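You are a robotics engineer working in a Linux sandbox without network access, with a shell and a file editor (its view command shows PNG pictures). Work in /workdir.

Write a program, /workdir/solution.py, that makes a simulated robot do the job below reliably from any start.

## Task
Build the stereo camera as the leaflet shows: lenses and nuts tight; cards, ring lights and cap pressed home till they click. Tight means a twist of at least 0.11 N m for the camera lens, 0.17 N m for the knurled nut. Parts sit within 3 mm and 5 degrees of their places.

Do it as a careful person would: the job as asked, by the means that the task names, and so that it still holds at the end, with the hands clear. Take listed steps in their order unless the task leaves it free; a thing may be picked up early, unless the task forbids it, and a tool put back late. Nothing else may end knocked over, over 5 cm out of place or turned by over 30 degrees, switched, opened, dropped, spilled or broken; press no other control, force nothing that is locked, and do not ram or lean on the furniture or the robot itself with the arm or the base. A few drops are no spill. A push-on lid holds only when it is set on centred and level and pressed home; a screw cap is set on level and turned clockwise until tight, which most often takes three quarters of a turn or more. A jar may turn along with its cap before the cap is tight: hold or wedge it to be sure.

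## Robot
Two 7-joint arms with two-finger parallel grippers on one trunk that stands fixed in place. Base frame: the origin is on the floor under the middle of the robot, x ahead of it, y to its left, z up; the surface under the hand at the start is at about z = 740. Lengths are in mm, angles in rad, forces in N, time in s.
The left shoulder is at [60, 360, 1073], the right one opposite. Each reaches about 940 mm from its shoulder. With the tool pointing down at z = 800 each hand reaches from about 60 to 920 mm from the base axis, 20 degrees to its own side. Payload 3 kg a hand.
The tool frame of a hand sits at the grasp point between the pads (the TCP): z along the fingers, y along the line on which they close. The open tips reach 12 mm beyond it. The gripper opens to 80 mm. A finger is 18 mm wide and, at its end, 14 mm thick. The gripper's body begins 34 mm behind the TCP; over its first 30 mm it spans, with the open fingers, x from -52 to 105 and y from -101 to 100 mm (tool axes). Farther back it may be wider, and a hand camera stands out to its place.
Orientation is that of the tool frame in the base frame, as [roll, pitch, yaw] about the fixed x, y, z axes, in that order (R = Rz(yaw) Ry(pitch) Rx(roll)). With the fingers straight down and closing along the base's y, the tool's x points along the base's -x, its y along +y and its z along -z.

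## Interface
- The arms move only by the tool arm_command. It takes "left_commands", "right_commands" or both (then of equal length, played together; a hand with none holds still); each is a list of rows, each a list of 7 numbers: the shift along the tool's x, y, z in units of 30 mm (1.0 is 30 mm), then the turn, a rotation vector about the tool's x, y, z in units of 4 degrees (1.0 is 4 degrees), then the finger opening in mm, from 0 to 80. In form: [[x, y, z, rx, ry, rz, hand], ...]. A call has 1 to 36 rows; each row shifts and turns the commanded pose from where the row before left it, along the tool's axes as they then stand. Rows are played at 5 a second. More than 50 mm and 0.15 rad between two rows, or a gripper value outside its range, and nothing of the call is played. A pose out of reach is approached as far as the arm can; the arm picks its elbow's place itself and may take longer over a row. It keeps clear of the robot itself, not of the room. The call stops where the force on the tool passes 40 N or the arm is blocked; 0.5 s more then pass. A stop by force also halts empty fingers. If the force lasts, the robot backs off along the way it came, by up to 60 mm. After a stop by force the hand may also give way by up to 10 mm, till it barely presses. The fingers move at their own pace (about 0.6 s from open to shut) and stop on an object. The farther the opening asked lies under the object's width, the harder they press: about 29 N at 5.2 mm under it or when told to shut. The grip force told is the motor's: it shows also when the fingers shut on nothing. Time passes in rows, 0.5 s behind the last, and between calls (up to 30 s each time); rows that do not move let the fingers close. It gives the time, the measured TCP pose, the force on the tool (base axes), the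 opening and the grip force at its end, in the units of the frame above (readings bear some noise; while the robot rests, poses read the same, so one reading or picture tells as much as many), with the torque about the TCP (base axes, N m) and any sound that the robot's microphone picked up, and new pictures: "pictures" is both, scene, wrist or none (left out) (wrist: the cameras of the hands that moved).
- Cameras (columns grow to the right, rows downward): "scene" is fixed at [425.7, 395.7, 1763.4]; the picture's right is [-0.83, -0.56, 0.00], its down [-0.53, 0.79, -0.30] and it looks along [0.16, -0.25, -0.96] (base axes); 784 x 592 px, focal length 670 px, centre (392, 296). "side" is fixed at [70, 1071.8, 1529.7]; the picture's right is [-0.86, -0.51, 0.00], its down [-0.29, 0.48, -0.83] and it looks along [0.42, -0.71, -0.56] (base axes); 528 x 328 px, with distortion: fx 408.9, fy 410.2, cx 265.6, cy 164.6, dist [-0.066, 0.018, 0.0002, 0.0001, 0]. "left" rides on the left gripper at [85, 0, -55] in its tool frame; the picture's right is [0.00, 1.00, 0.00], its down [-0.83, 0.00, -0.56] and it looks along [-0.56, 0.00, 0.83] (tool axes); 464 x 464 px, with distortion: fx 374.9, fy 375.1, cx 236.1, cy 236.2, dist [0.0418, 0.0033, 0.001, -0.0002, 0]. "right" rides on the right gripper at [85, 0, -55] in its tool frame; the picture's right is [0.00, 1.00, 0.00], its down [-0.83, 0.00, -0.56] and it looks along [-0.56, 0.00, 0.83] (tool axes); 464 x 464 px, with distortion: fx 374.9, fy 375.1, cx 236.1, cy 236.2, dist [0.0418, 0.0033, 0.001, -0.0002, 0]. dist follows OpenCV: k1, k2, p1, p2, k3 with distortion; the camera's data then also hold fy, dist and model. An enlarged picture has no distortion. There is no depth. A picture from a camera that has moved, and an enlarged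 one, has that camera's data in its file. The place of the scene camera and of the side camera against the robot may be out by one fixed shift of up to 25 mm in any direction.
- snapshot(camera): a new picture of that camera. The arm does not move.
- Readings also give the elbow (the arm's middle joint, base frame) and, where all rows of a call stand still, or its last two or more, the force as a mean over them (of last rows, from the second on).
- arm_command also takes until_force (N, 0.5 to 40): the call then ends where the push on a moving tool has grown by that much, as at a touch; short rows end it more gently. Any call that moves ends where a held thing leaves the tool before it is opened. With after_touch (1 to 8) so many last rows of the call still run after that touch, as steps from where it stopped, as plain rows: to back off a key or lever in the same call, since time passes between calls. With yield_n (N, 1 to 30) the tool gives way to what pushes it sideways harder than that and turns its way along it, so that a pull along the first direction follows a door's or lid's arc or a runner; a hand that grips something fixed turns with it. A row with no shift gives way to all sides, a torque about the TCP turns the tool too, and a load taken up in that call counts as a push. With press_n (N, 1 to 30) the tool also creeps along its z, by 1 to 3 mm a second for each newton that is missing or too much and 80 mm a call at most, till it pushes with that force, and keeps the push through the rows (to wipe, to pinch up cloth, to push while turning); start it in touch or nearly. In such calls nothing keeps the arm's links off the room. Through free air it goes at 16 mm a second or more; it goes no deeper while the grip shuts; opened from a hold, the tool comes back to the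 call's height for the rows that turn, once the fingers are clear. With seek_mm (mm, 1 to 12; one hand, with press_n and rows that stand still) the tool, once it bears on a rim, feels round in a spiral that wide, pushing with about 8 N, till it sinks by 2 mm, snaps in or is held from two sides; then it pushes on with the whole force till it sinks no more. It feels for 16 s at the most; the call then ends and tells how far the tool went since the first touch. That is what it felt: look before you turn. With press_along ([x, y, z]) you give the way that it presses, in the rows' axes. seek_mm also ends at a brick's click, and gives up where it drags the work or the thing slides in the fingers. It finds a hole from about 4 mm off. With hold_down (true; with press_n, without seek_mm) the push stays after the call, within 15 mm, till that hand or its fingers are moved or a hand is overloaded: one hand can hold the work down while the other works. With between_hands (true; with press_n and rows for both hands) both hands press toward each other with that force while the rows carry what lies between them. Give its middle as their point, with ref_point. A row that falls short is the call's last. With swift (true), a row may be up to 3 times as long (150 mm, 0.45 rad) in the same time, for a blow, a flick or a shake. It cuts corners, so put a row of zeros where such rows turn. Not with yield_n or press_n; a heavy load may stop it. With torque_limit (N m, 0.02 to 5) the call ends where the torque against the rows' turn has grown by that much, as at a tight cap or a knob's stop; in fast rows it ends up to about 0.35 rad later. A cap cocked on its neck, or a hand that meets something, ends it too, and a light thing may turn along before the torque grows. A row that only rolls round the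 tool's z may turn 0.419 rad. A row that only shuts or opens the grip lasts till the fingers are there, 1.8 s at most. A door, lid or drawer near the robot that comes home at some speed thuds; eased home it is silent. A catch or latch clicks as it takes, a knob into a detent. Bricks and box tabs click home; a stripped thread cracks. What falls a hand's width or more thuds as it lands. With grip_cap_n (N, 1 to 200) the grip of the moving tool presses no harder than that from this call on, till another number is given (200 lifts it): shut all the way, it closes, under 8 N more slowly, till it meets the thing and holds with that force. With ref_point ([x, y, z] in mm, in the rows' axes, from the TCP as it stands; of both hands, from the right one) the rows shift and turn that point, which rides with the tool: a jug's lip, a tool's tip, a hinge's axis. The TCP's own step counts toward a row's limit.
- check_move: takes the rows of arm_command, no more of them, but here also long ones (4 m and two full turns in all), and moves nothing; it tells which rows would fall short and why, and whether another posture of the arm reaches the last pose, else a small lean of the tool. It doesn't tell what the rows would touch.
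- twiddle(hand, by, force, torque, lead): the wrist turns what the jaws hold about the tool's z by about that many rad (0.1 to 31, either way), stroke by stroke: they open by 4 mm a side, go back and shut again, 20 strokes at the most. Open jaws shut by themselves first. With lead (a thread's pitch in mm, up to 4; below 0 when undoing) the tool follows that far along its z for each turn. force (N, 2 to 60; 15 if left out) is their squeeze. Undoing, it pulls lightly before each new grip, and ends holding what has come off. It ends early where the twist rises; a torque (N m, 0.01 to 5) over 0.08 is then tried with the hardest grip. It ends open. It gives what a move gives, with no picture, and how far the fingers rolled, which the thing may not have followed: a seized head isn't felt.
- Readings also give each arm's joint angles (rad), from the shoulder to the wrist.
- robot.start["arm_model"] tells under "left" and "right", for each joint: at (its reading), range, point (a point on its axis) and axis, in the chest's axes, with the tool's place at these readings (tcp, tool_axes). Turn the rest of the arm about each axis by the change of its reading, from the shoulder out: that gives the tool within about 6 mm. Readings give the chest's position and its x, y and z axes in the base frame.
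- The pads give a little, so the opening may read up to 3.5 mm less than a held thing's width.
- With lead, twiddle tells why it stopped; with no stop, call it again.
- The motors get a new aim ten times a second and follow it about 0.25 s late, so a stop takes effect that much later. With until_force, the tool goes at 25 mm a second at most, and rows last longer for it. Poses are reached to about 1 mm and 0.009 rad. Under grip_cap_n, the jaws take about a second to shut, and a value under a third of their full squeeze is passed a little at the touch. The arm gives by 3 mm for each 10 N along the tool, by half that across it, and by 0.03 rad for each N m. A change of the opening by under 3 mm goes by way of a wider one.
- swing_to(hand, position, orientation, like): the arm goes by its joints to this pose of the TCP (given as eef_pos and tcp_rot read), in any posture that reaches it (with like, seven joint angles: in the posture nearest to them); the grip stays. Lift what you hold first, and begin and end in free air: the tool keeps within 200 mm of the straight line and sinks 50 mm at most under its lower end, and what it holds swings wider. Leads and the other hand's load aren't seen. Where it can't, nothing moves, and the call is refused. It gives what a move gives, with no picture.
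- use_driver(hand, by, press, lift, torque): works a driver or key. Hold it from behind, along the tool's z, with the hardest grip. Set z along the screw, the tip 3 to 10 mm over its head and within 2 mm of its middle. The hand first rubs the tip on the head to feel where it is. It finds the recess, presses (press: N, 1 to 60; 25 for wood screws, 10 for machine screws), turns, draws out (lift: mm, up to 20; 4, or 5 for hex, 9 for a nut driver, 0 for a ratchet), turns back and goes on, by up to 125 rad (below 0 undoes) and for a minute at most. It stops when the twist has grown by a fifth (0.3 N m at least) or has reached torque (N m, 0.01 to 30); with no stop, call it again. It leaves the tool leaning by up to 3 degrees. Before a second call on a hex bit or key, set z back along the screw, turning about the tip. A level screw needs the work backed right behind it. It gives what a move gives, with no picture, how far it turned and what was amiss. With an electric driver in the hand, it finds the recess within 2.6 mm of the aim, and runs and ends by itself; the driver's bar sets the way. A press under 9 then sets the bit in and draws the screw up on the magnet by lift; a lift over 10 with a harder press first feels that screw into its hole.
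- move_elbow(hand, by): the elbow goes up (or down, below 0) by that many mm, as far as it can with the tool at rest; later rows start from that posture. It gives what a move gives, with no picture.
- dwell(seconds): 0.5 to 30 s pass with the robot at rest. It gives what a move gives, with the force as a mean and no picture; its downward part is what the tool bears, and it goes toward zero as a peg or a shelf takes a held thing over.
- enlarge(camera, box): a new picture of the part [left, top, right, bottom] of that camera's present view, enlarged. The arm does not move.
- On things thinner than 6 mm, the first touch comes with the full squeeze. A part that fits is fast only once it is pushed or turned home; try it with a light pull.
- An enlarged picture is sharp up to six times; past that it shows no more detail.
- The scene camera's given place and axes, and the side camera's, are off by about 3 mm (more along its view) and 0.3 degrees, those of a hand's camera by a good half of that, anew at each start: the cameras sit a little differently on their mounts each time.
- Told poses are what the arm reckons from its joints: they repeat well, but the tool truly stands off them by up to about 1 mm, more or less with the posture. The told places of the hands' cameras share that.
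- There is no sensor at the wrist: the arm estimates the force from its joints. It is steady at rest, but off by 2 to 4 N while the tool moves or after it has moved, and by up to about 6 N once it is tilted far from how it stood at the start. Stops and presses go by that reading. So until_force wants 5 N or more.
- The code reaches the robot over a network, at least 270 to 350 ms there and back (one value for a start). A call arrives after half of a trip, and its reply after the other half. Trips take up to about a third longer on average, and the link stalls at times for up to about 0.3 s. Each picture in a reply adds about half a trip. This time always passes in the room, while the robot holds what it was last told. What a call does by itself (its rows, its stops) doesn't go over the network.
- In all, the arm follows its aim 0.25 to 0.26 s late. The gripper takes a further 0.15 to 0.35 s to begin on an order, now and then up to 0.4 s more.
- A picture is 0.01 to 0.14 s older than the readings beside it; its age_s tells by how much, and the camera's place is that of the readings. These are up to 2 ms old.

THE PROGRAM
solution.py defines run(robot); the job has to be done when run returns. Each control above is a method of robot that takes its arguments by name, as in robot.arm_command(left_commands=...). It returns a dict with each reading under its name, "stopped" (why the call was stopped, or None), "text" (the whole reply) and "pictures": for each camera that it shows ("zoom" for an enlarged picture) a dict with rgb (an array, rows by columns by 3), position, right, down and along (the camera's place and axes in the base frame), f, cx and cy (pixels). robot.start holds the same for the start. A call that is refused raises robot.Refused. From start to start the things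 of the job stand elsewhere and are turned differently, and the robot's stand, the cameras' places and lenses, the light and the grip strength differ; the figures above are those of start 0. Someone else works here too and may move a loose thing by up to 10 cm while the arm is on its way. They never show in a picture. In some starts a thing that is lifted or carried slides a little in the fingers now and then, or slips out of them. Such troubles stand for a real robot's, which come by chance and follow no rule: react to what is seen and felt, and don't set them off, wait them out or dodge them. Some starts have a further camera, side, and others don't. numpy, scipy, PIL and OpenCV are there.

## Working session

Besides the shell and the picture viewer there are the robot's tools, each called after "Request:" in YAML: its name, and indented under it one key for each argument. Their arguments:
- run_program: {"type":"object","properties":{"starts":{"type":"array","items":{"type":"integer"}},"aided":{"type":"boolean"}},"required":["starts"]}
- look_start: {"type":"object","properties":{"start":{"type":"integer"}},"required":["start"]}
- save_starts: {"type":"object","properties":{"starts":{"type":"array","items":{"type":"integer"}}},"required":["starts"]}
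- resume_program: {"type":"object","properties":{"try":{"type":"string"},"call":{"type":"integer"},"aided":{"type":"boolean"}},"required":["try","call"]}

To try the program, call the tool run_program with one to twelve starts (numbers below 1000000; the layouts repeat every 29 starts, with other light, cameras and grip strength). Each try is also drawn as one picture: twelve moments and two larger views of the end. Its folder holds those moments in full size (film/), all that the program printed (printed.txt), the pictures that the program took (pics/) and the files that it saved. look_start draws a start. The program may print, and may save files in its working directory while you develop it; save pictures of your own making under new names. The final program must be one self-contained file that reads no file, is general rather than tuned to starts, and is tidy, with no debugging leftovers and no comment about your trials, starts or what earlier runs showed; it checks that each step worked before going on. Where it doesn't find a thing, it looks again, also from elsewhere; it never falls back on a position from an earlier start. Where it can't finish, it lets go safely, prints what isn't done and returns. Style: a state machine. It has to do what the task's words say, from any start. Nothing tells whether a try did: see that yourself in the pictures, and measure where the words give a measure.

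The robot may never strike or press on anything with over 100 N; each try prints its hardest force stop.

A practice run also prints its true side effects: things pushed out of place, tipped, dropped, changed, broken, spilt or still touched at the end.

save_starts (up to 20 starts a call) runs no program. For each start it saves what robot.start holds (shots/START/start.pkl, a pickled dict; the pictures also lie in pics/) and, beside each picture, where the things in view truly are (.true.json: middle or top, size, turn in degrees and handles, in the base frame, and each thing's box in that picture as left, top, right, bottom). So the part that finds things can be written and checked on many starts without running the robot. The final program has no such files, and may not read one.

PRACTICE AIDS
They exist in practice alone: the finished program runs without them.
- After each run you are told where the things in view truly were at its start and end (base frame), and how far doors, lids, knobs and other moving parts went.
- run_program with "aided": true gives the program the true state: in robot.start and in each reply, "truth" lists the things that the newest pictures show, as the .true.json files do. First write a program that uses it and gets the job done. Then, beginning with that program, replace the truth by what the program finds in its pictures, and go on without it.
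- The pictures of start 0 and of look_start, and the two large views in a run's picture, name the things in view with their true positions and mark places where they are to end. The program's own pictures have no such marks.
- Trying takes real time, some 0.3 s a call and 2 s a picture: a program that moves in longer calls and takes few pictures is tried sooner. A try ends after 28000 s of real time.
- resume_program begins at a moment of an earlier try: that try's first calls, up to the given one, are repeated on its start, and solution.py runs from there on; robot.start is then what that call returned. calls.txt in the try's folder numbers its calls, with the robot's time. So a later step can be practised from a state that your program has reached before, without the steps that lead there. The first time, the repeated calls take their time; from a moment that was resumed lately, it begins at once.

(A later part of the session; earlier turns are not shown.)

```bash
cd /workdir && cat src/f_build.py
```

```text
# ---------------------------------------------------------------------------------------------
# The state machine
# ---------------------------------------------------------------------------------------------

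SEARCH_ORDER = ('hood', 'leaflet', 'green card', 'blue card', 'holder', 'ring light', 'projector',
                'cube', 'filter', 'cap', 'nut', 'lens')
HOLDER_FLOOR = TABLE + 5
CLEAR_HEIGHT = TABLE + 92       # above any loose part
SEATED = 2.2                    # how far from home a part may be seen and count as there
MOST_SETBACKS, MOST_CHOICES = 16, 50    # for one step

# Where the hands look from, as [x, y, z, yaw, tilt]: first from the robot's side, then from others.
FIRST_VIEWS = {'left': [(620, 480, 1150, 0, 20), (740, 300, 1100, 0, 0), (620, 180, 1150, 0, 20)],
               'right': [(620, -340, 1150, 0, 20), (740, -160, 1100, 0, 0), (620, -100, 1150, 0, 20)]}
OTHER_VIEWS = {'left': [(720, 620, 1060, 30, 15), (790, 380, 1060, -90, 15), (770, 160, 1060, -90, 15),
                        (520, 200, 1060, -90, 25)],
               'right': [(720, -400, 1060, -30, 15), (790, -300, 1060, 90, 15), (770, -130, 1060, 90, 15),
                         (520, -150, 1060, 90, 25)]}


class Builder:
    """Works through the leaflet. Each state is a method that returns the next one."""

    def __init__(self, robot):
        self.robot = robot
        self.arms = [Arm(robot, 'left'), Arm(robot, 'right')]
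        self.base, self.mounted, self.loose, self.fixtures = None, [], [], {}
        self.tabletop, self.mirages = None, []
        self.move, self.stale = None, False
        self.begin_step()

    def begin_step(self):
        self.setbacks, self.choices, self.failed = 0, 0, []
        self.watchful, self.fastened = True, False

    def run(self):
        state = self.survey
        while state and self.setbacks <= MOST_SETBACKS + 3:
            try:
                state = state()
            except (Setback, self.robot.Refused, ValueError) as trouble:
                print(f'Setback: {trouble}')
                self.setbacks += 1
                state = self.recover
        for kind, _ in STEPS[len(self.mounted):]:
            print(f'Not done: {kind}')

    @property
    def assembly(self):
        return [self.base] + self.mounted if self.base else []

    @property
    def scene(self):
        return self.assembly + self.loose + list(self.fixtures.values())

    @property
    def missing(self):
        """The kinds of the parts that are still to be fitted and are not on the map."""
        wanted = Counter(kind for kind, _ in STEPS[len(self.mounted):])
        return list((wanted - Counter(thing.kind for thing in self.loose)).elements())

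    def seat(self):
        """Where the part of the present step belongs, judged from the part that takes it."""
        kind, along = step = STEPS[len(self.mounted)]
        seat = nominal_seat(self.base, step)
        host = self.host(seat)
        seat.position[:2] = host.to_room([0 if host.kind == 'cube' else along, 0, 0])[:2]
        return seat

    def host(self, seat):
        return min((thing for thing in self.assembly if thing.kind == SEATINGS[seat.kind].host),
                   key=lambda thing: np.linalg.norm(thing.position - seat.position))

    # ----- Getting about -----

    def clear_height(self, arm, poses):
        """The least height of the TCP at which hand and load clear everything at these poses."""
        load = [arm.load.outline(10.0)] if arm.load else []
        points = np.vstack([BODY_POINTS, finger_points(round(arm.opening))] + load)
        poses = np.array([at_height(pose, 0) for pose in poses])
        height = (24 if arm.load else 16) - Ground(self.scene).headroom(poses, points, 18).min()
        if arm.load and self.move.is_on_the_spot:
            return height
        return max(height, CLEAR_HEIGHT - TABLE - BARE_TABLE.headroom(poses, points, 2).min())

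    def travel(self, arm, goal):
        """Takes a hand over everything to a pose, or as far down toward it as is clear."""
        for other in self.arms:
            if other is not arm or arm.is_wound and not arm.load:
                self.park(other)
        self.cross(arm, goal)

    def cross(self, arm, goal):
        pace, goal = LADEN if arm.load else SWIFT, np.array(goal, float)
        goal = arm.drawn_in([at_height(goal, max(goal[2], self.clear_height(arm, [goal])))])[0]
        start, change = arm.pose, goal - arm.pose
        count = int(max(np.linalg.norm(change[:2]) / pace[0], np.linalg.norm(change[3:]) / pace[1])) + 1
        first = at_height(start, max(start[2], min(goal[2], CLEAR_HEIGHT)))
        path = np.linspace(first, goal, 3 * count + 1)
        path[:, 2] = np.maximum(path[:, 2], self.clear_height(arm, arm.drawn_in(path)))
        if path[0, 2] > start[2] + 1:
            arm.to_height(path[0, 2], LADEN if arm.load else STEADY).wait()
        for pose in arm.drawn_in(path[3::3]):
            arm.to(pose, (1.4 * pace[0], pace[1] + 0.1))
        if path[-1, 2] > goal[2] + 1:
            arm.wait().to(goal, STEADY)
        arm.wait().play(swift=pace is SWIFT)
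        if np.abs(arm.measured - goal).max() > 3:
            arm.to(goal).wait().play()
        if np.abs(arm.measured - goal).max() > 6:
            self.failed.append((arm, goal))
            raise OutOfReach(f'the {arm.side} arm fell short')

    def park(self, arm):
        rest = np.array([420, 570 * arm.sign, 1040, 0, 0, 0])
        if np.abs(arm.pose - rest).max() > 10:
            with suppress(Setback):
                self.cross(arm, rest)
        if arm.is_wound or np.abs(arm.pose - rest).max() > 10:
            arm.to_height(max(arm.pose[2], rest[2])).play()
            arm.unwind(rest)

    # ----- Looking -----

    def look_from(self, arm, pose):
        """A picture from a pose, or from as near to it as the arm gets."""
        with suppress(OutOfReach):
            self.travel(arm, pose)
        return arm.look()

    def observe(self, arm):
        """Takes a picture, and notes if it shows something near the hand that is not on the map."""
        view = arm.look()
        if self.watchful:
            survey = Survey([view])
            for thing in self.scene + ([arm.held] if arm.load else []):
                survey.explain(thing, 10.0)
            strange = survey.share(set(HUES) - {'table', 'blue'}, TABLE + 10) > 0.8
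            near = np.linalg.norm(GRID - arm.pose[:2], axis=2) < 220
            strange = (strange & near & self.tabletop).astype(np.uint8)
            self.stale |= bool(cv2.erode(strange, np.ones((4, 4), np.uint8)).any())
        return view

    def locate_assembly(self, view, seat, load=()):
        """Fits what is built so far, above all around a seat."""
        level = slide(Z, TABLE - self.base.position[2])
        rest = without(self.scene, *self.assembly) + list(load)
        trials = [(level, on_table(self.base, 4, 1), 0), (level, on_table(self.base, 10, 3), 0.05)]
        _, group = best_fit([view], self.assembly, rest, trials, seat.position)
        ways = on_table(self.base, 1, 0.5) + [slide(Z, 0.7)]
        score, count = fit([view], group, rest, ways, False, seat.position)
        if score < 0.35 or count < 60:
            raise Setback('the base is not where it was')
        self.base, *self.mounted = group
        host = self.host(seat)
        if host is not self.base:
            ways = [slide(X, 0.4), slide(Y, 0.4), swivel(Z, 0.2)]
            fit([view], [host], self.assembly + rest, ways, False, seat.position)

    def measure_load(self, arm, view):
        """Fits the held part, to learn how it lies in the fingers, in which it may have slid."""
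        part, (along, across, _) = arm.held, turn(Z, arm.pose[3]).T

        def trial(drop, sideways, upward, degrees, handicap):
            ways = [slide(along, sideways), slide(Z, upward), swivel(across, degrees), slide(across, 0.7)]
            return slide(Z, -drop), ways + ([] if part.looks_round else [swivel(Z, 0.5)]), handicap

        trials = [trial(0, 0.8, 0.4, 0.3, 0), trial(0, 2, 0.7, 2, 0.1)]
        for drop in np.arange(6, min(part.corners()[:, 2].max() - arm.pose[2] + 18, 27), 9):
            trials += [trial(drop, 1, 2.5, 3, 0.15), trial(drop, 4, 2.5, 6, 0.25)]
        score, (part,) = best_fit([view], [part], self.scene, trials)
        if score > 0.3:
            arm.load = in_tool(part, arm.measured)

    def search(self, views, faintest):
        """Brings the map up to date. Tells whether it then has the base and all the parts."""
        survey = Survey(views)
        self.tabletop = survey.tabletop if self.tabletop is None else self.tabletop
        if not self.find_assembly(survey):
            return False
        for thing in self.assembly:
            survey.explain(thing)
        self.loose = [thing for thing in self.loose
                      if thing.certainty == GUESSED or survey.still_shows(thing, self.scene)]
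        for thing in self.loose:
            survey.explain(thing)
        for kind in SEARCH_ORDER:
            (self.find_standing if kind in SEATINGS else self.find_fixture)(survey, kind)
        for kind in self.missing:
            if kind == self.seat().kind or sum(mirage.kind == kind for mirage in self.mirages) < 2:
                merit, guess = likeliest_place(kind, views, self.scene, self.tabletop, self.mirages)
                self.loose += [guess] if merit > faintest else []
        return not self.missing

    def find_assembly(self, survey):
        """Looks for what is built so far, both where it was and where its colours show."""
        anchor = next((thing for thing in self.mounted if thing.kind == 'hood'), self.base)
        model = standing(anchor.kind, 0, 0, 0, anchor.position[2]) if anchor else standing('base', 0, 0)
        found = [thing for sure, thing in survey.find(model, 1, []) if sure > 0.4]
        if not self.mounted:
            self.base = found[0] if found else self.base
            return bool(found)
        views = {survey.best_view(thing, self.loose) for thing in [anchor] + found}
        twists = [np.r_[(thing.position - anchor.position)[:2], 0, 0, 0, 0]
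                  + swivel(Z, wrap(thing.yaw - anchor.yaw, SYMMETRY[anchor.kind]))
                  for thing in [anchor] + found]
        score, group = best_fit(list(views), self.assembly, [],
                                [(twist, on_table(anchor, 5, 2), 0) for twist in twists])
        if score > 0.35:
            self.base, *self.mounted = group
        return score > 0.35

    def find_standing(self, survey, kind):
        """Looks for missing parts as they stand at first. Once one may have fallen, that is a guess."""
        model = standing(kind, 0, 0, 0, HOLDER_FLOOR if 'card' in kind else TABLE)
        for sure, thing in survey.find(model, self.missing.count(kind), self.scene):
            if sure * credit(thing.middle, kind, self.mirages) > (0.5 if self.move else 0.28):
                thing.certainty = GUESSED if self.move else PRESUMED
                self.loose.append(thing)
                survey.explain(thing)

    def find_fixture(self, survey, kind):
        """Notes the leaflet, or the holder that the cards stand in."""
        cards = [thing.position[:2] for thing in self.loose if 'card' in thing.kind]
        if kind not in self.fixtures:
            if kind == 'leaflet' and (board := survey.leaflet()):
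                self.fixtures[kind] = board
            if kind == 'holder' and len(cards) == 2 and 45 < np.linalg.norm(cards[1] - cards[0]) < 75:
                yaw = np.degrees(np.arctan2(*(cards[1] - cards[0])[::-1]))
                self.fixtures[kind] = standing(kind, *np.mean(cards, 0), yaw)
        if kind in self.fixtures:
            survey.explain(self.fixtures[kind], 4.0)

    def strike_off(self, thing):
        self.loose.remove(thing)
        self.mirages.append(thing)
        raise Setback(f'the {thing.kind} is not where it was thought to be')

    # ----- States that find out what to do -----

    def survey(self):
        views = []
        for places, faintest in ((FIRST_VIEWS, 0.3), (OTHER_VIEWS, 0.02)):
            views += [self.look_from(arm, [*place, 0]) for arm in self.arms for place in places[arm.side]]
            if self.search(views, faintest):
                break
        self.stale = False
        if not self.base:
            raise Setback('the base is nowhere to be seen')
        return self.calibrate

    def calibrate(self):
        """Each hand looks at the base from three sides to learn how its camera sits."""
        for arm in self.arms[::-1]:
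            if arm.mount is None:
                place, bearing = self.base.position[:2], arm.bearing(self.base.position)
                views = [self.look_from(arm, [*place, 900, bearing + twist, 0, 0])
                         for twist in (0, 80, -80)]
                mount, score, misfit = calibrate(views, self.base, self.scene)
                if score < 0.3 or misfit > 0.9:
                    raise Setback('the base is not where it was')
                arm.mount = mount
        return self.choose

    def choose(self):
        self.choices += 1
        if len(self.mounted) == len(STEPS) or self.choices > MOST_CHOICES:
            return self.finish
        if self.stale:
            self.watchful = False
            return self.survey
        if any(thing.certainty == GUESSED for thing in self.loose):
            return self.examine
        planner = Planner(self.arms, self.loose, without(self.scene, *self.loose), self.tabletop,
                          self.failed)
        move = planner.next_move(self.base, self.seat(), not self.mounted)
        if not move:
            raise Setback(f'there is no way to fetch a {self.seat().kind}')
        self.move = move
        return self.sight if move.is_step and move.part.kind == 'hood' else self.approach

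    def examine(self):
        """Looks at a part from three sides to tell how it lies."""
        guess = next(thing for thing in self.loose if thing.certainty == GUESSED)
        arm = min(self.arms, key=lambda arm: np.linalg.norm(arm.shoulder - guess.middle))
        is_far = np.linalg.norm((arm.shoulder - guess.middle)[:2]) > 760
        twists = np.array([55, 0, -55]) if is_far else np.mean(arm.twist_range) + np.array([115, 0, -115])
        twists = twists + (0, 25, -25)[self.setbacks % 3]
        place = guess.middle + Z * (50 + 1.3 * np.linalg.norm(guess.bounds.half))
        views = [self.look_from(arm, [*place, arm.bearing(place) + twist, 0, 0]) for twist in twists]
        seat = self.seat()
        if seat.distance(guess.middle[None])[0] < 20 and guess.kind != 'hood':
            self.locate_assembly(views[1], seat)
        sure, part = identify(guess, views, without(self.scene, guess), self.tabletop)
        seat = self.seat()
        if sure < (0.35 if has_entered(part, seat) else 0.5):
            self.strike_off(guess)
        self.loose.remove(guess)
        if has_entered(part, seat):
            is_fast = self.fastened or part.kind not in THREADS and not SEATINGS[part.kind].clicks
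            if is_fast and part.position[2] - seat.position[2] < SEATED:
                return self.tick_off
            part = seat.placed([*seat.position[:2], part.position[2]], seat.axes)
        part.certainty = EXAMINED
        self.loose.append(part)
        return self.choose

    # ----- States that move a part -----

    def sight(self):
        """The hood hides the base from the hand that holds it, so that hand looks beforehand."""
        arm = self.move.arm
        self.travel(arm, at_height(self.move.place, 900))
        self.locate_assembly(self.observe(arm), self.move.target)
        self.move.target = self.seat()
        return self.approach

    def approach(self):
        """Looks at the part from just above it, and takes aim."""
        move, arm, is_long = self.move, self.move.arm, self.move.part.is_long
        arm.opening = min(move.width + (LOOSE if move.is_resumed else WIDE), 80)
        self.travel(arm, [*move.pick[:2], move.pick[2] + (90 if is_long else 60), move.pick[3],
                          max(move.pick[4], -26), move.pick[5]])
        view, part = self.observe(arm), move.part.copy()
        score, count = fit([view], [part], without(self.scene, move.part),
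                           on_table(part, 4, 2 if is_long else 5))
        if score < 0.25 and move.part.certainty == PRESUMED:
            self.strike_off(move.part)
        if score < (0.55 if move.part.certainty == PRESUMED else 0.3) or count < 25:
            self.failed.append((arm, move.pick))
            move.part.certainty = GUESSED
        if self.stale or move.part.certainty == GUESSED:
            return self.choose
        swing = Rotation.from_matrix(part.axes @ move.part.axes.T).as_rotvec(degrees=True)[2]
        move.pick = turned_about(move.pick, move.part.middle, swing)
        move.pick[:3] += part.middle - move.part.middle
        move.part.position, move.part.axes = part.position, part.axes
        for pose in [move.pick] + ([move.place] if abs(move.place[4]) > 28 else []):
            if not arm.reaches([at_height(pose, arm.pose[2]), pose]):
                self.failed.append((arm, pose))
                return self.choose
        return self.grasp

    def grasp(self):
        move, arm = self.move, self.move.arm
        arm.to_over(move.pick, move.part.corners()[:, 2].max() + 20 - move.pick[2])
        is_stopped = arm.to(move.pick, GUARDED).play(until_force=10) and arm.pose[2] > move.pick[2] + 2
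        if not is_stopped:
            arm.grip(move.width + move.squeeze).wait().play(grip_cap_n=200)
        if is_stopped or not arm.grips(move.width):
            self.failed.append((arm, move.pick))
            move.part.certainty = GUESSED
            raise Setback(f'the fingers did not get hold of the {move.part.kind}')
        arm.load, self.fastened = in_tool(move.part, at_height(move.pick, arm.measured[2])), False
        self.loose = without(self.loose, move.part)
        self.base = None if move.part is self.base else self.base
        if move.is_resumed:
            return self.fasten
        arm.to_height(arm.pose[2] + 14, (7, 2))
        return self.carry

    def carry(self):
        move, arm = self.move, self.move.arm
        self.travel(arm, move.place)
        self.check_hold(arm)
        if not move.is_tumble:
            view = self.observe(arm)
            self.measure_load(arm, view)
            if move.is_step and arm.load.kind != 'hood':
                self.locate_assembly(view, move.target, [arm.held])
                move.target = self.seat()
        return self.set_down

    def check_hold(self, arm):
        if not arm.grips(self.move.width):
            raise Setback(f'the {self.move.part.kind} has left the fingers')

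    def set_down(self):
        """Lowers the part by touch, and feels for the opening if it lands on the rim."""
        move, arm = self.move, self.move.arm
        kind = move.part.kind
        is_slotted = move.is_step or 'card' in kind and not move.is_tumble
        seating = SEATINGS[kind] if is_slotted else Seating(0, 0, 9)
        goal = move.place.copy() if move.is_tumble else arm.pose_for(move.target, move.place)
        goal[2] += THREADS[kind].travel if move.is_step and kind in THREADS else 0
        arm.clicked = False
        arm.to_over(goal, 70 if kind == 'hood' else seating.depth + 24)
        if is_slotted:
            arm.grip(move.width + FIRM).play()
        if not arm.to(at_height(goal, goal[2] + seating.depth + 6), GUARDED).play(until_force=9):
            arm.to(at_height(arm.pose + goal - arm.measured, arm.pose[2] - 2), CREEP)

        def is_in():
            return arm.clicked or arm.measured[2] - goal[2] < seating.entered

        for force in (6, 12):
            arm.to_height(goal[2] - 0.3 * force - 3, CREEP).play(until_force=force)
            if is_in():
                break
        if move.is_step and not is_in():
            self.feel_for_opening(arm)
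        self.check_hold(arm)
        if not is_in():
            raise Setback(f'the {kind} does not go in')
        return self.fasten if move.is_step else self.put_down

    def feel_for_opening(self, arm):
        """Stirs a part on the rim. For a thread, the push must be too light to drag the base."""
        if arm.load.kind not in THREADS:
            arm.wait(3).play(press_n=9, seek_mm=3)
            return
        centre = arm.pose
        for phase in np.linspace(0, np.pi, 30):
            arm.to(centre + 2 * np.sin(phase) * slide([np.cos(8 * phase), np.sin(8 * phase), 0], 1))
        arm.wait(3).play(press_n=3)

    def let_go(self, part, certainty):
        """Takes a part off the hand's account and puts it on the map."""
        self.move.arm.load, part.certainty = None, certainty
        if part.kind == 'base':
            self.base = part
        else:
            self.loose.append(part)

    def open_hand(self):
        arm = self.move.arm
        arm.grip(max(self.move.width + LOOSE, arm.opening)).wait().to_height(arm.pose[2] + 24, (8, 2))

    def put_down(self):
        move, arm = self.move, self.move.arm
        if move.is_tumble:
            self.let_go(move.target, GUESSED)
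        else:
            held = arm.held
            self.let_go(standing(held.kind, *held.position[:2], held.yaw, move.target.position[2]), PRESUMED)
        self.open_hand()
        self.cross(arm, arm.pose)
        return self.choose

    # ----- States that fasten a part in its seat -----

    def fasten(self):
        move, arm = self.move, self.move.arm
        if move.part.kind in THREADS:
            return self.start_thread
        home = arm.pose_for(move.target, arm.pose)[2]
        self.let_go(move.target, GUESSED)
        if SEATINGS[move.part.kind].clicks or move.is_resumed:
            arm.grip(move.width + FIRM).to_height(home - 8, CREEP).play(until_force=18)
        self.open_hand()
        return self.push_home if SEATINGS[move.part.kind].clicks and not arm.clicked else self.inspect

    def push_home(self):
        """Presses on a part with the fingertips, where the grip was too weak to make it click."""
        move, arm = self.move, self.move.arm
        tip = tool_axes(move.place) @ [-9 * np.sign(round(move.place[4])), 0, 12]
        touch = np.r_[[*move.target.position[:2], move.target.corners()[:, 2].max()] - tip, move.place[3:]]
        above = at_height(touch, touch[2] + 23)
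        arm.to_height(above[2]).grip(move.width - 24).to(above).play()
        self.fastened = arm.to_height(touch[2] - 14, CREEP).play(until_force=30)
        arm.to(above, (8, 2))
        return self.inspect

    def start_thread(self):
        """Turns the part under a light push, swaying a little so that it finds the thread."""
        move, arm = self.move, self.move.arm
        thread, start, centre = THREADS[move.part.kind], arm.pose, arm.held.position
        for index, angle in enumerate(np.linspace(0, thread.stroke, 7)[1:]):
            sway = slide([np.cos(2.2 * index), np.sin(2.2 * index), 0], 0.8 * (index < 5))
            arm.to(turned_about(start, centre, -angle) + sway, (5, 8))
        arm.play(press_n=4)
        self.check_hold(arm)
        move.target.position[:2] = arm.held.position[:2]
        self.let_go(move.target, GUESSED)
        move.place = GRIPS[move.part.kind][0].pose(move.target, move.place[3], thread.tilt)
        move.place[2] += thread.travel - 1
        arm.grip(move.width + LOOSE).to(screwed(move.place, thread.stroke)).play()
        return self.ratchet if thread.tilt else self.spin

    def spin(self):
        """Screws a part home with the wrist alone."""
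        arm, thread = self.move.arm, THREADS[self.move.part.kind]
        for _ in range(3):
            if arm.twiddle(by=12, force=15, torque=thread.torque, lead=thread.pitch):
                self.fastened = True
                self.open_hand()
                return self.inspect
        raise Setback(f'the {self.move.part.kind} does not get tight')

    def ratchet(self):
        """Runs a part down its thread in short strokes of a leaning hand, which clears the hood."""
        move, arm, thread = self.move, self.move.arm, THREADS[self.move.part.kind]
        turns = (move.part.position[2] - move.target.position[2] if move.is_resumed
                 else thread.travel) / thread.pitch
        for _ in range(int(360 * turns / thread.stroke / 3)):
            for _ in range(3):
                arm.grip(move.width + LOOSE).to(move.place, STROKE).grip(move.width + GENTLE)
                arm.to(screwed(move.place, thread.stroke), STROKE).wait()
            arm.play(swift=True)
            self.check_hold(arm)
        return self.tighten

    def tighten(self):
        """Goes on in firm strokes that begin slowly, till twice running one meets the full twist."""
        move, arm, thread = self.move, self.move.arm, THREADS[self.move.part.kind]
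        was_tight = False
        for _ in range(20):
            arm.grip(move.width + LOOSE).to(move.place, STROKE).wait().play(swift=True)
            arm.grip(0).wait().play(grip_cap_n=31)
            self.check_hold(arm)
            is_tight = arm.to(screwed(move.place, 21), CREEP).wait().play(torque_limit=thread.torque)
            arm.to(screwed(move.place, 36 if is_tight else thread.stroke), GUARDED).wait().play()
            if is_tight and was_tight:
                self.fastened = True
                self.open_hand()
                return self.inspect
            was_tight = is_tight
        raise Setback(f'the {move.part.kind} does not get tight')

    def inspect(self):
        """Looks whether the part sits where it should. If in doubt, it is left to be examined."""
        move, arm = self.move, self.move.arm
        self.cross(arm, [*move.place[:2], move.place[2] + (95 if move.part.kind == 'hood' else 60),
                         move.place[3], max(move.place[4], -26), 0])
        view = self.observe(arm)
        if move.part.kind != 'hood':
            self.locate_assembly(view, move.target)
        part, across = self.seat(), turn(Z, arm.pose[3])[:, 1]
        score, _ = fit([view], [part], without(self.scene, move.target), [slide(Z, 3), slide(across, 1)])
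        is_seen_home = score > 0.5 and abs(part.position[2] - self.seat().position[2]) < SEATED
        if not is_seen_home and not (SEATINGS[part.kind].clicks and arm.clicked):
            return self.choose
        self.loose.remove(move.target)
        return self.tick_off

    def tick_off(self):
        self.mounted.append(self.seat())
        self.mirages = []
        self.begin_step()
        return self.choose

    # ----- States for when something goes wrong, and for the end -----

    def recover(self):
        """Tries again with what is still held, or puts it back and looks the table over."""
        move = self.move
        for arm in self.arms:
            arm.rows = []
            arm.take_bearings()
            if arm.load and arm.grips(move.width):
                if self.setbacks > MOST_SETBACKS:
                    return self.finish
                arm.to_height(arm.pose[2] + 15, (5, 2))
                move.retries += 1
                if move.retries == 3 or arm.load.kind == 'hood':
                    self.failed.append((arm, move.place))
                    self.move, self.stale = move.undone(), True
                return self.carry
            arm.load = None
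            if arm.opening < arm.reading('grip_width') + 4:
                arm.grip(arm.reading('grip_width') + LOOSE).wait()
            arm.to_height(max(arm.pose[2], self.clear_height(arm, [arm.pose])), (15, 2)).play()
        return self.survey if self.setbacks <= MOST_SETBACKS else self.finish

    def finish(self):
        """Sets down whatever is still held, and takes both hands clear."""
        for arm in self.arms:
            if arm.load:
                arm.to_height(TABLE, GUARDED).play(until_force=8)
                self.let_go(arm.held, GUESSED)
                self.open_hand()
        for arm in self.arms:
            self.park(arm)


def run(robot):
    Builder(robot).run()
```

```bash
cd /workdir && cat src/e_plan.py
```

```text
# ---------------------------------------------------------------------------------------------
# Planning
# ---------------------------------------------------------------------------------------------

@dataclass(frozen=True)
class Grip:
    """A way to hold a part."""
    width: float                # between the pads
    tips: float                 # height of the fingertips above its foot
    period: float = 15          # the hand may be turned by any multiple of this
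    across: float = 0           # yaw of the hand against the part
    tilts: tuple = (0, 10, -10, 18, -18, 26, -26, 33, -33)

    def pose(self, thing, yaw, tilt):
        drop = 12 * np.cos(np.radians(tilt)) + 9 * abs(np.sin(np.radians(tilt)))
        return np.array([*thing.position[:2], thing.position[2] + self.tips + drop, yaw, tilt, 0])


@dataclass(frozen=True)
class Seating:
    """How a kind of part goes into the camera."""
    height: float               # of its foot above the table once it is home
    depth: float                # how far above that it may first bear on a rim
    entered: float = 2.5        # within this of home, it has passed that rim
    host: str = 'base'          # what it sits in
    clicks: bool = False


@dataclass(frozen=True)
class Thread:
    """How a part is screwed on."""
    travel: float
    pitch: float
    torque: float               # N m to tighten it with
    stroke: float               # degrees that the hand turns from where it sets the part on
    tilt: float


# The first grip seats a part. A second one, by a round top, only moves it about the table.
GRIPS = {
    'base': [Grip(74.8, 4, 180, tilts=(0, 10, -10, 18))],
    'green card': [Grip(9.7, 27, 180, across=90)],
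    'blue card': [Grip(9.7, 27, 180, across=90)],
    'projector': [Grip(33.8, 25, 180), Grip(17.8, 47.5)],
    'cube': [Grip(29.7, 13, 90), Grip(28.0, 32)],
    'lens': [Grip(29.2, 20.5)],
    'hood': [Grip(53.8, 53, 180, tilts=(0, 10, 18)), Grip(20.0, 78.8)],
    'nut': [Grip(24.2, 2.5, 10)],
    'filter': [Grip(33.1, 6.5)],
    'ring light': [Grip(53.4, 3.5)],
    'cap': [Grip(29.0, 3)],
}
SEATINGS = {
    'green card': Seating(12, 10, 7.8, clicks=True),
    'blue card': Seating(12, 10, 7.8, clicks=True),
    'projector': Seating(12, 10),
    'cube': Seating(12, 10),
    'lens': Seating(45, 3, 1.5, 'cube'),
    'hood': Seating(12, 13),
    'nut': Seating(17, 2, 1.2),
    'filter': Seating(90, 6, 2.5, 'hood'),
    'ring light': Seating(90, 6, 4, 'hood', clicks=True),
    'cap': Seating(90, 6, 4, 'hood', clicks=True),
}
THREADS = {'lens': Thread(2.2, 0.75, 0.17, 80, 0), 'nut': Thread(6.0, 1.0, 0.17, 76, -26)}

# The opening asked for, less a part's width. A part that slips from a gentle hold is not shot away.
WIDE, LOOSE, GENTLE, SNUG, FIRM = 13.0, 8.0, -3.4, -5.5, -11.0

# The leaflet's steps: each part, and its place along the base.
STEPS = [('green card', -37.5), ('blue card', 37.5), ('projector', 0), ('cube', -75), ('cube', 75),
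         ('lens', -75), ('lens', 75), ('hood', 0), ('nut', -141), ('nut', 141), ('filter', -75),
         ('filter', 75), ('ring light', -75), ('ring light', 75), ('cap', 0)]


def skin(solids, step):
    """Points spread over the faces of some blocks."""
    points = []
    for solid in solids:
        grid = np.array(list(product(*(np.linspace(-1, 1, int(2 * h / step) + 2) for h in solid.half))))
        points.append(solid.centre + grid[np.abs(grid).max(1) == 1] * solid.half)
    return np.vstack(points)


BODY_POINTS = skin(HAND_BODY, 20.0)
WRIST_POINTS = 62 * spread_directions(50)


@lru_cache(None)
def finger_points(opening):
    return skin(fingers(min(opening, 80)), 9.0)


class Ground:
    """A map of how high things stand on the table."""
    PITCH, CORNER, SHAPE = 2.0, np.array([200.0, -800.0]), (550, 900)

    def __init__(self, things):
        self.heights = np.full(self.SHAPE, TABLE, np.float32)
        hulls = [thing.to_room(solid.corners()) for thing in things for solid in thing.solids]
        for hull in sorted(hulls, key=lambda points: points[:, 2].max()):
            cells = np.rint((hull[:, :2] - self.CORNER) / self.PITCH).astype(np.int32)
            cv2.fillConvexPoly(self.heights, cv2.convexHull(cells[:, ::-1].copy()), hull[:, 2].max())
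        self.widened = {}

    def cells(self, points):
        index = np.rint((points[..., :2] - self.CORNER) / self.PITCH).astype(int)
        return index[..., 0].clip(0, self.SHAPE[0] - 1), index[..., 1].clip(0, self.SHAPE[1] - 1)

    def above(self, points, pad):
        """How far points are above all that is within `pad` of them."""
        if pad not in self.widened:
            size = 2 * round(pad / self.PITCH) + 1
            disc = cv2.getStructuringElement(cv2.MORPH_ELLIPSE, (size, size))
            self.widened[pad] = cv2.dilate(self.heights, disc)
        return points[..., 2] - self.widened[pad][self.cells(points)]

    def headroom(self, poses, points, pad):
        """For each pose, how far the lowest of these points of the tool is above the things."""
        points = poses[:, None, :3] + points @ tool_axes(poses).transpose(0, 2, 1)
        return self.above(points, pad).min(1)

    def shortfall(self, poses, opening):
        """How much higher each pose has to be for the hand to just clear everything."""
        return np.maximum(1.5 - self.headroom(poses, finger_points(opening), 2),
                          4.5 - self.headroom(poses, BODY_POINTS, 6))

    def elbow_room(self, tabletop):
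        """For each cell, how far it is from any thing and from the table's edge."""
        outline = cv2.convexHull(np.column_stack(self.cells(GRID[tabletop])[::-1]).astype(np.int32))
        free = cv2.fillConvexPoly(np.zeros(self.SHAPE, np.uint8), outline, 1)
        free[self.heights > TABLE + 1] = 0
        return cv2.distanceTransform(free, cv2.DIST_L2, 5) * self.PITCH


BARE_TABLE = Ground([])


def nominal_seat(base, step):
    kind, along = step
    return Thing(kind, base.to_room([along, 0, SEATINGS[kind].height]), base.axes)


def has_entered(part, seat):
    """Whether a part is in its seat, though perhaps not yet home."""
    play, lean, offset = (THREADS[seat.kind].travel, 15, 5) if seat.kind in THREADS else (0, 5, 3)
    off = part.position - seat.position
    return (part.kind == seat.kind and part.lean < lean and np.linalg.norm(off[:2]) < offset
            and -3 < off[2] < SEATINGS[seat.kind].entered + play
            and abs(wrap(part.yaw - seat.yaw, SYMMETRY.get(seat.kind, 1))) < 6)


@dataclass(eq=False)
class Move:
    """One arm takes a part to a target: a seat in the camera, or a free place on the table."""
    arm: Arm
    width: float
    part: Thing
    pick: np.ndarray
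    target: Thing
    place: np.ndarray
    cost: float
    is_step: bool = False
    is_tumble: bool = False     # the part is put down as planned and left to settle
    is_resumed: bool = False    # the part is in its seat already
    retries: int = 0

    @property
    def squeeze(self):
        return FIRM if self.part.is_long else SNUG if self.part.lean > 4 else GENTLE

    @property
    def is_on_the_spot(self):
        return self.is_tumble and np.linalg.norm((self.place - self.pick)[:2]) < 40

    def undone(self):
        """The move that takes the part back to where it came from."""
        return Move(self.arm, self.width, self.part, self.place, self.part, self.pick, 0,
                    is_tumble=self.part.lean > 4, retries=3)


def cheapest(moves):
    return min(filter(None, moves), key=lambda move: move.cost, default=None)


# A part that lies on its side or upside down is taken with the hand tilted one way and put down
# with it tilted the other way. That turns it by a quarter, less a little that it falls by itself.

PICK_TILTS = (-38, -34, -30, -22, -12, 0, 12, 24, 36, 46, 51, 56, 62)
FALLS = (0, 4.5, 9)
RIMS = {'green card': 0, 'blue card': 0, 'projector': 5, 'cube': 11, 'lens': 7, 'nut': 5,
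        'filter': 14, 'ring light': 24, 'cap': 12}      # how far from its axis both ends are solid


@dataclass
class Pinch:
    """Two opposite sides of a part that the pads can close on, as the part lies."""
    width: float
    closing: np.ndarray
    face: np.ndarray            # the direction of a face that lies between these sides
    touch: np.ndarray           # points, midway between the sides, where they can be touched
    centre: np.ndarray


@dataclass
class Turning:
    """A way to take a part as it lies, and the tilt at which to put it down with `up` on top."""
    arm: Arm
    width: float
    pick: np.ndarray
    tilt: float
    up: np.ndarray              # in the part's axes
    is_exact: bool
    cost: float


def quarters(up):
    """How many quarter turns a part with this side up is from standing."""
    return round(1 - up[2])


def pinches(part):
    along, body = part.axes[:, 2], part.body
    level = unit(np.cross(along, Z)) if 1 < part.lean < 179 else part.axes[:, 0]
    steps = np.linspace(-1, 1, 17)[:, None]
    centre = part.to_room(body.centre)
    spine = centre + steps * body.half[2] * along
    if body.is_round:
        for angle in range(0, 180, 15):
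            yield Pinch(2 * body.half[0], turn(along, angle) @ level, along, spine, centre)
    else:
        for k in (0, 1):
            touch = spine + steps[:, None] * body.half[1 - k] * part.axes[:, 1 - k]
            yield Pinch(2 * body.half[k], part.axes[:, k], along, touch.reshape(-1, 3), centre)
    if part.kind in RIMS:
        up = top_face(part)
        rim = part.middle + RIMS[part.kind] * up
        yield Pinch(2 * part.bounds.half[2], along, up, rim + 2.5 * steps * up, rim)
    if part.kind == 'hood':
        collar = part.to_room([0, 0, 81]) + 3 * steps * along
        yield Pinch(20.0, part.axes[:, 0], along, collar, part.to_room([0, 0, 93.3]))


def pad_overlap(poses, touch):
    """For each pose, over what length the pads lie on the points where a part can be touched."""
    own = np.einsum('npi,nij->npj', touch - poses[:, None, :3], tool_axes(poses))
    on_pad = (np.abs(own[..., 0]) < 8.7) & (own[..., 2] > -7) & (own[..., 2] < 11.7)
    own = np.ma.array(own, mask=np.repeat(~on_pad[..., None], 3, axis=2))
    return np.linalg.norm((own.max(1) - own.min(1)).filled(0), axis=1)


class Planner:
    """Finds the next move toward getting a part into its seat."""

    def __init__(self, arms, loose, others, tabletop, failed):
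        self.arms, self.loose, self.others = arms, loose, others
        self.tabletop, self.failed = tabletop, failed
        self.inland = BARE_TABLE.elbow_room(tabletop)
        self.holds = lru_cache(16)(self._holds)

    def next_move(self, base, seat, is_empty):
        things = self.loose + self.others
        for part in self.loose:
            if has_entered(part, seat):
                return self.resumption(part, seat) or self.righting(part, things, seat)
        for part in self.loose:
            is_on_base = base.distance(part.outline() * [1, 1, 0] + TABLE * Z).min() < 0
            if part.lean > 4 or is_on_base and part.kind != seat.kind and part.position[2] > TABLE + 6:
                move = self.righting(part, things, seat) or self.clearing(
                    [part], lambda rest: self.righting(part, rest, seat))
                if move:
                    return move
        if is_empty and not np.isfinite(self.base_cost(base)):
            return self.base_move(base)
        parts = [part for part in self.loose if part.kind == seat.kind]
        return (self.fetch(seat, things)
                or self.clearing([seat] + parts, lambda rest: self.fetch(seat, rest))
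                or cheapest(self.righting(part, things, seat) for part in parts
                            if not self.can_pick(part, Ground(without(things, part)))))

    def strain(self, arm, poses, opening, ground, purpose):
        """How awkward each pose is; infinite where it is out of reach or would touch something."""
        stretch, twist, wrist = arm.posture(poses)
        stretch = np.maximum(stretch, arm.posture(poses + 90 * np.eye(6)[2])[0])
        twist = np.abs(twist - np.mean(arm.twist_range))
        costs = (0.003 * poses[:, 4] ** 2 + twist / 300
                 + 0.05 * np.maximum(stretch - 675, 0) + 0.1 * np.maximum(twist - 135, 0))
        for failed_arm, pose in self.failed:
            costs += 6 * (failed_arm is arm) * (np.abs(poses - pose).max(1) < 25)
        costs[(stretch > FULL_STRETCH - (12 if purpose == 'seat' else 6)) | (twist > 152)] = np.inf
        costs[ground.above(wrist[:, None] + WRIST_POINTS, 18).min(1) < 5] = np.inf
        open_ = np.isfinite(costs)
        if open_.any():
            tips, poses = finger_points(opening), poses[open_]
            clear = ((ground.headroom(poses, tips, 2) > -0.5)
                     & (ground.headroom(poses, BODY_POINTS, 6) > 4))
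            costs[open_] += (np.where(clear, 0, np.inf) + 2 * (ground.headroom(poses, tips, 8) < -0.5)
                             + 2 * (ground.headroom(poses, BODY_POINTS, 18) < 8))
        return costs

    # ----- Parts that stand -----

    def _holds(self, arm, grip, thing, ground, purpose):
        """The best poses to 'pick', 'put' or 'seat' a thing, with their costs.

        There is one for each way the thing can lie in the hand: tilt and yaw against the thing.
        """
        thread = THREADS.get(thing.kind) if purpose == 'seat' else None
        stroke = thread.stroke if thread else 0
        yaws = thing.yaw + grip.across + stroke / 2 + np.arange(-720, 720, grip.period)
        yaws = yaws[np.abs(yaws - arm.bearing(thing.position) - np.mean(arm.twist_range)) < 185]
        poses = np.array([grip.pose(thing, yaw, tilt) for yaw in yaws
                          for tilt in ([thread.tilt] if thread else grip.tilts)])
        opening = grip.width + (WIDE if purpose == 'pick' else LOOSE)
        costs = np.max([self.strain(arm, screwed(poses, back), opening, ground, purpose)
                        for back in np.linspace(0, stroke, 1 + int(stroke / 15))], axis=0)
        best, symmetry = {}, min(SYMMETRY.get(thing.kind, 1), 180)
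        for cost, pose in zip(costs, poses):
            lie = (pose[4], round(pose[3] - thing.yaw) % symmetry)
            if cost < best.get(lie, (np.inf,))[0]:
                best[lie] = (cost, pose)
        return best

    def can_pick(self, part, ground):
        return any(self.holds(arm, GRIPS[part.kind][0], part, ground, 'pick') for arm in self.arms)

    def seatings(self, seat, ground):
        return [(cost, arm, pose) for arm in self.arms
                for cost, pose in self.holds(arm, GRIPS[seat.kind][0], seat, ground, 'seat').values()]

    def seat_cost(self, seat, ground):
        return min((cost for cost, _, _ in self.seatings(seat, ground)), default=np.inf)

    def resumption(self, part, seat):
        """A move that takes hold of a part in its seat again, to fasten it."""
        ground = Ground(without(self.loose + self.others, part))
        return cheapest(Move(arm, GRIPS[part.kind][0].width, part,
                             np.r_[pose[:3] + part.position - seat.position, pose[3:]],
                             seat, pose, cost, is_step=True, is_resumed=True)
                        for cost, arm, pose in self.seatings(seat, ground))

    def transfer(self, part, target, ground, is_step):
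        """The best way for one arm to take a part to a target, if there is one."""
        moves, grips = [], GRIPS[part.kind]
        for arm, grip in product(self.arms, grips[:1] if is_step else grips):
            picks = self.holds(arm, grip, part, ground, 'pick')
            places = picks and self.holds(arm, grip, target, ground, 'seat' if is_step else 'put')
            for lie in picks.keys() & places.keys():
                (pick_cost, pick), (place_cost, place) = picks[lie], places[lie]
                cost = pick_cost + place_cost + 5 * (grip is not grips[0])
                moves.append(Move(arm, grip.width, part, pick, target, place, cost, is_step))
        return cheapest(moves)

    def free_places(self, thing, ground, toward):
        """Places on the table with room for a thing, the handiest first."""
        room, places = ground.elbow_room(self.tabletop), []
        spots = GRID[::6, ::6][self.tabletop[::6, ::6]]
        period = min(SYMMETRY.get(thing.kind, 1), 180)
        for yaw in thing.yaw + np.arange(0, period, 30):
            outline = standing(thing.kind, 0, 0, yaw).outline(12.0)[:, :2]
            margin = room[ground.cells(spots[:, None] + outline)].min(1)
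            costs = (np.linalg.norm(spots - toward, axis=1) - 4 * np.minimum(margin, 60)
                     + 0.2 * abs(wrap(yaw - thing.yaw, period)))
            places += [(cost, *spot, yaw) for cost, spot in zip(costs[margin > 22], spots[margin > 22])]
        return [standing(thing.kind, *place[1:]) for place in sorted(places)[:250]]

    def relocation(self, thing, rest, toward, follow_up):
        """A move of a thing to a free place, from where `follow_up` gives a finite further cost."""
        ground, moves = Ground(rest), []
        for place in self.free_places(thing, ground, toward):
            move = self.transfer(thing, place, ground, False)
            further = follow_up(place, ground) if move else np.inf
            if np.isfinite(further):
                move.cost += further + 8
                moves.append(move)
                if len(moves) == 6:
                    break
        return cheapest(moves)

    def fetch(self, seat, things):
        """A move that seats a part of the right kind, or hands it to where it can be fetched."""
        def onward(place, ground):
            move = self.transfer(place, seat, ground, True)
            return move.cost if move else np.inf

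        parts = [(part, Ground(without(things, part))) for part in things
                 if part.kind == seat.kind and part.lean <= 4 and part not in self.others]
        move = cheapest(self.transfer(part, seat, ground, True) for part, ground in parts)
        if move and move.cost < 15:
            return move
        middle = np.array([560.0, seat.position[1] / 2])
        return cheapest([move] + [self.relocation(part, without(things, part), middle, onward)
                                  for part, ground in parts if self.seatings(seat, ground)])

    def clearing(self, hemmed, plan):
        """A move that takes a loose thing away from some others, so that `plan` finds a move."""
        things = self.loose + self.others
        spots = np.array([thing.middle for thing in hemmed])
        near = sorted((thing for thing in self.loose if thing not in hemmed and thing.lean <= 4
                       and 'card' not in thing.kind and thing.distance(spots).min() < 150),
                      key=lambda thing: thing.distance(spots).min() - 2 * thing.bounds.half[2])
        if not near or not plan(without(things, *near)):
            return None
        for blocker in [thing for thing in near if plan(without(things, thing))] + near:
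            move = self.relocation(
                blocker, without(things, blocker), blocker.position[:2],
                lambda place, _: 0 if place.distance(spots).min() > 150 else np.inf)
            if move:
                return move
        return None

    def base_cost(self, base):
        """How awkward the most demanding steps are with the base standing so."""
        fixed = [thing for thing in self.others if thing.kind in ('holder', 'leaflet')]
        bare, hooded = Ground(fixed), Ground(fixed + [nominal_seat(base, ('hood', 0))])
        return sum(self.seat_cost(nominal_seat(base, step), hooded if step[0] == 'nut' else bare)
                   for step in STEPS if step[0] in ('lens', 'hood', 'nut'))

    def base_move(self, base):
        """A move of the base to where the arms can do every step."""
        return self.relocation(base, without(self.loose + self.others, base),
                               np.array([620.0, base.position[1] / 2]),
                               lambda place, _: self.base_cost(place))

    # ----- Parts that have fallen -----

    def turnings(self, part, ground):
        """The ways to take a part and put it down no farther from standing, the best first."""
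        found, now = [], quarters(top_face(part) @ part.axes)
        for pinch, side in product(pinches(part), (1, -1)):
            if pinch.width > 76 or abs(pinch.closing[2]) > 0.4:
                continue
            closing = side * pinch.closing
            yaw = np.degrees(np.arctan2(-closing[0], closing[1]))
            pose = np.r_[pinch.centre, yaw, 0, np.degrees(np.arcsin(closing[2]))]
            level, flank = tool_axes(pose), np.cross(closing, pinch.face)
            for up in (pinch.face, -pinch.face, flank, -flank):
                angle = np.degrees(np.arctan2(-up @ level[:, 0], -up @ level[:, 2]))
                if quarters(up @ part.axes) < now and abs(angle) < 105 or abs(angle) <= 45:
                    found += self.tiltings(part, ground, pinch, pose, up @ part.axes, angle)
        return sorted(found, key=lambda turning: turning.cost)

    def tiltings(self, part, ground, pinch, pose, up, angle):
        """The pairs of tilts with which one pinch can turn a part by `angle`."""
        is_card = 'card' in part.kind and not quarters(up)
        pairs = np.array([(tilt, tilt - angle - np.sign(tilt - angle) * fall, fall)
                          for tilt in PICK_TILTS for fall in FALLS
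                          if not fall or abs(angle) > 45 and not is_card])
        first, second, fall = pairs[(pairs[:, 1] > -46) & (pairs[:, 1] < 70)].T
        if not len(first):
            return []
        poses = pose + np.outer(first, np.eye(6)[4])
        axes, corners = tool_axes(poses), part.corners() - pinch.centre
        poses[:, :3] += axes[:, :, 2] * np.minimum((axes[:, :, 2] @ corners.T).min(1) + 30, 0)[:, None]
        landing = np.outer(second, np.eye(6)[4])
        vertical = np.einsum('nij,nj->ni', axes, tool_axes(landing)[:, 2])
        landing[:, 2] = (TABLE + ((poses[:, :3] - pinch.centre) * vertical).sum(1)
                         - (vertical @ corners.T).min(1) - 11 * is_card)
        poses[:, :3] += vertical * BARE_TABLE.shortfall(landing, pinch.width + LOOSE).clip(0)[:, None]
        poses[:, 2] += ground.shortfall(poses, pinch.width + WIDE).clip(0)
        overlap = pad_overlap(poses, pinch.touch)
        costs = (20 * quarters(up) + 0.5 * fall + 0.003 * second ** 2 + 0.15 * abs(pose[5])
                 + np.where(overlap > 3, 40 / overlap.clip(1, 14), np.inf))
        found = []
        for arm in self.arms:
            middle = arm.bearing(pose) + np.mean(arm.twist_range)
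            picks = poses + np.eye(6)[3] * (middle + wrap(pose[3] - middle) - pose[3])
            strains = costs + self.strain(arm, picks, pinch.width + WIDE, ground, 'pick')
            found += [Turning(arm, pinch.width - 0.2, picks[k], second[k], up, not fall[k], strains[k])
                      for k in np.argsort(strains)[:2] if np.isfinite(strains[k])]
        return found

    def landing(self, turning, part, ground, room):
        """The best places on the table at which a turning can end."""
        arm, pick, load = turning.arm, turning.pick, in_tool(part, turning.pick)
        spots = GRID[::8, ::8][self.tabletop[::8, ::8]]
        spots = np.vstack([pick[:2], spots])
        costs = (np.linalg.norm(spots - pick[:2], axis=1) / 60 - room[ground.cells(spots)].clip(0, 90) / 30
                 + np.abs(np.linalg.norm(spots - arm.shoulder[:2], axis=1) - 600).clip(100) / 40)
        costs[0] -= 2
        costs[self.inland[ground.cells(spots)] < 60] = np.inf
        some = np.argsort(costs)[:16]
        pose = np.array([0, 0, 0, 0, turning.tilt, 0])
        z = TABLE - in_room(load, pose).corners()[:, 2].min()
        poses = np.array([[*spot, z, pick[3] + swing, turning.tilt, 0]
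                          for spot in spots[some] for swing in range(-180, 181, 30)])
        costs = (np.repeat(costs[some], 13) + np.abs(poses[:, 3] - pick[3]) / 60 + turning.cost
                 + self.strain(arm, poses, turning.width + LOOSE, ground, 'put'))
        costs[ground.headroom(poses, load.outline(8.0), 12) < -1.5] = np.inf
        moves = []
        for k in np.argsort(costs)[:3]:
            held = in_room(load, poses[k])
            moves += [Move(arm, turning.width, part, pick, resting(held, held.axes @ turning.up),
                           poses[k], costs[k], is_tumble=True)] * bool(np.isfinite(costs[k]))
        return moves

    def slotting(self, turning, part, ground, seat):
        """Moves that turn a card straight into its slot, since it hardly stands by itself."""
        arm, load, poses = turning.arm, in_tool(part, turning.pick), []
        yaw = wrap(seat.yaw - in_room(load, np.array([0, 0, 0, 0, turning.tilt, 0])).yaw)
        for swing in (-360, -180, 0, 180, 360):
            pose = np.array([0, 0, 0, yaw + swing, turning.tilt, 0])
            poses.append(np.r_[seat.position - in_room(load, pose).position, pose[3:]])
        costs = self.strain(arm, np.array(poses), turning.width + LOOSE, ground, 'seat')
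        return [Move(arm, turning.width, part, turning.pick, seat, pose, turning.cost + cost - 12, True)
                for cost, pose in zip(costs, poses) if np.isfinite(cost)]

    def righting(self, part, things, seat):
        """A move that turns a part toward standing, or else takes it to where that can be done."""
        ground = Ground(without(things, part))
        return self.first_turn(part, ground, ground.elbow_room(self.tabletop), seat, 3)

    def first_turn(self, part, ground, room, seat, limit):
        """The first of some moves that stand a part up. It leaves fewer quarters than `limit`."""
        turnings = self.turnings(part, ground)
        for left in range(limit):
            moves = []
            for turning in [t for t in turnings if quarters(t.up) == left][:8]:
                moves += self.landing(turning, part, ground, room)
                if 'card' in part.kind and part.kind == seat.kind and not left:
                    moves += self.slotting(turning, part, ground, seat)
            for move in sorted(moves, key=lambda move: move.cost):
                if move.is_step or (self.first_turn(move.target, ground, room, seat, left) if left
                                    else self.can_pick(move.target, ground)):
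                    return move
        return None
```

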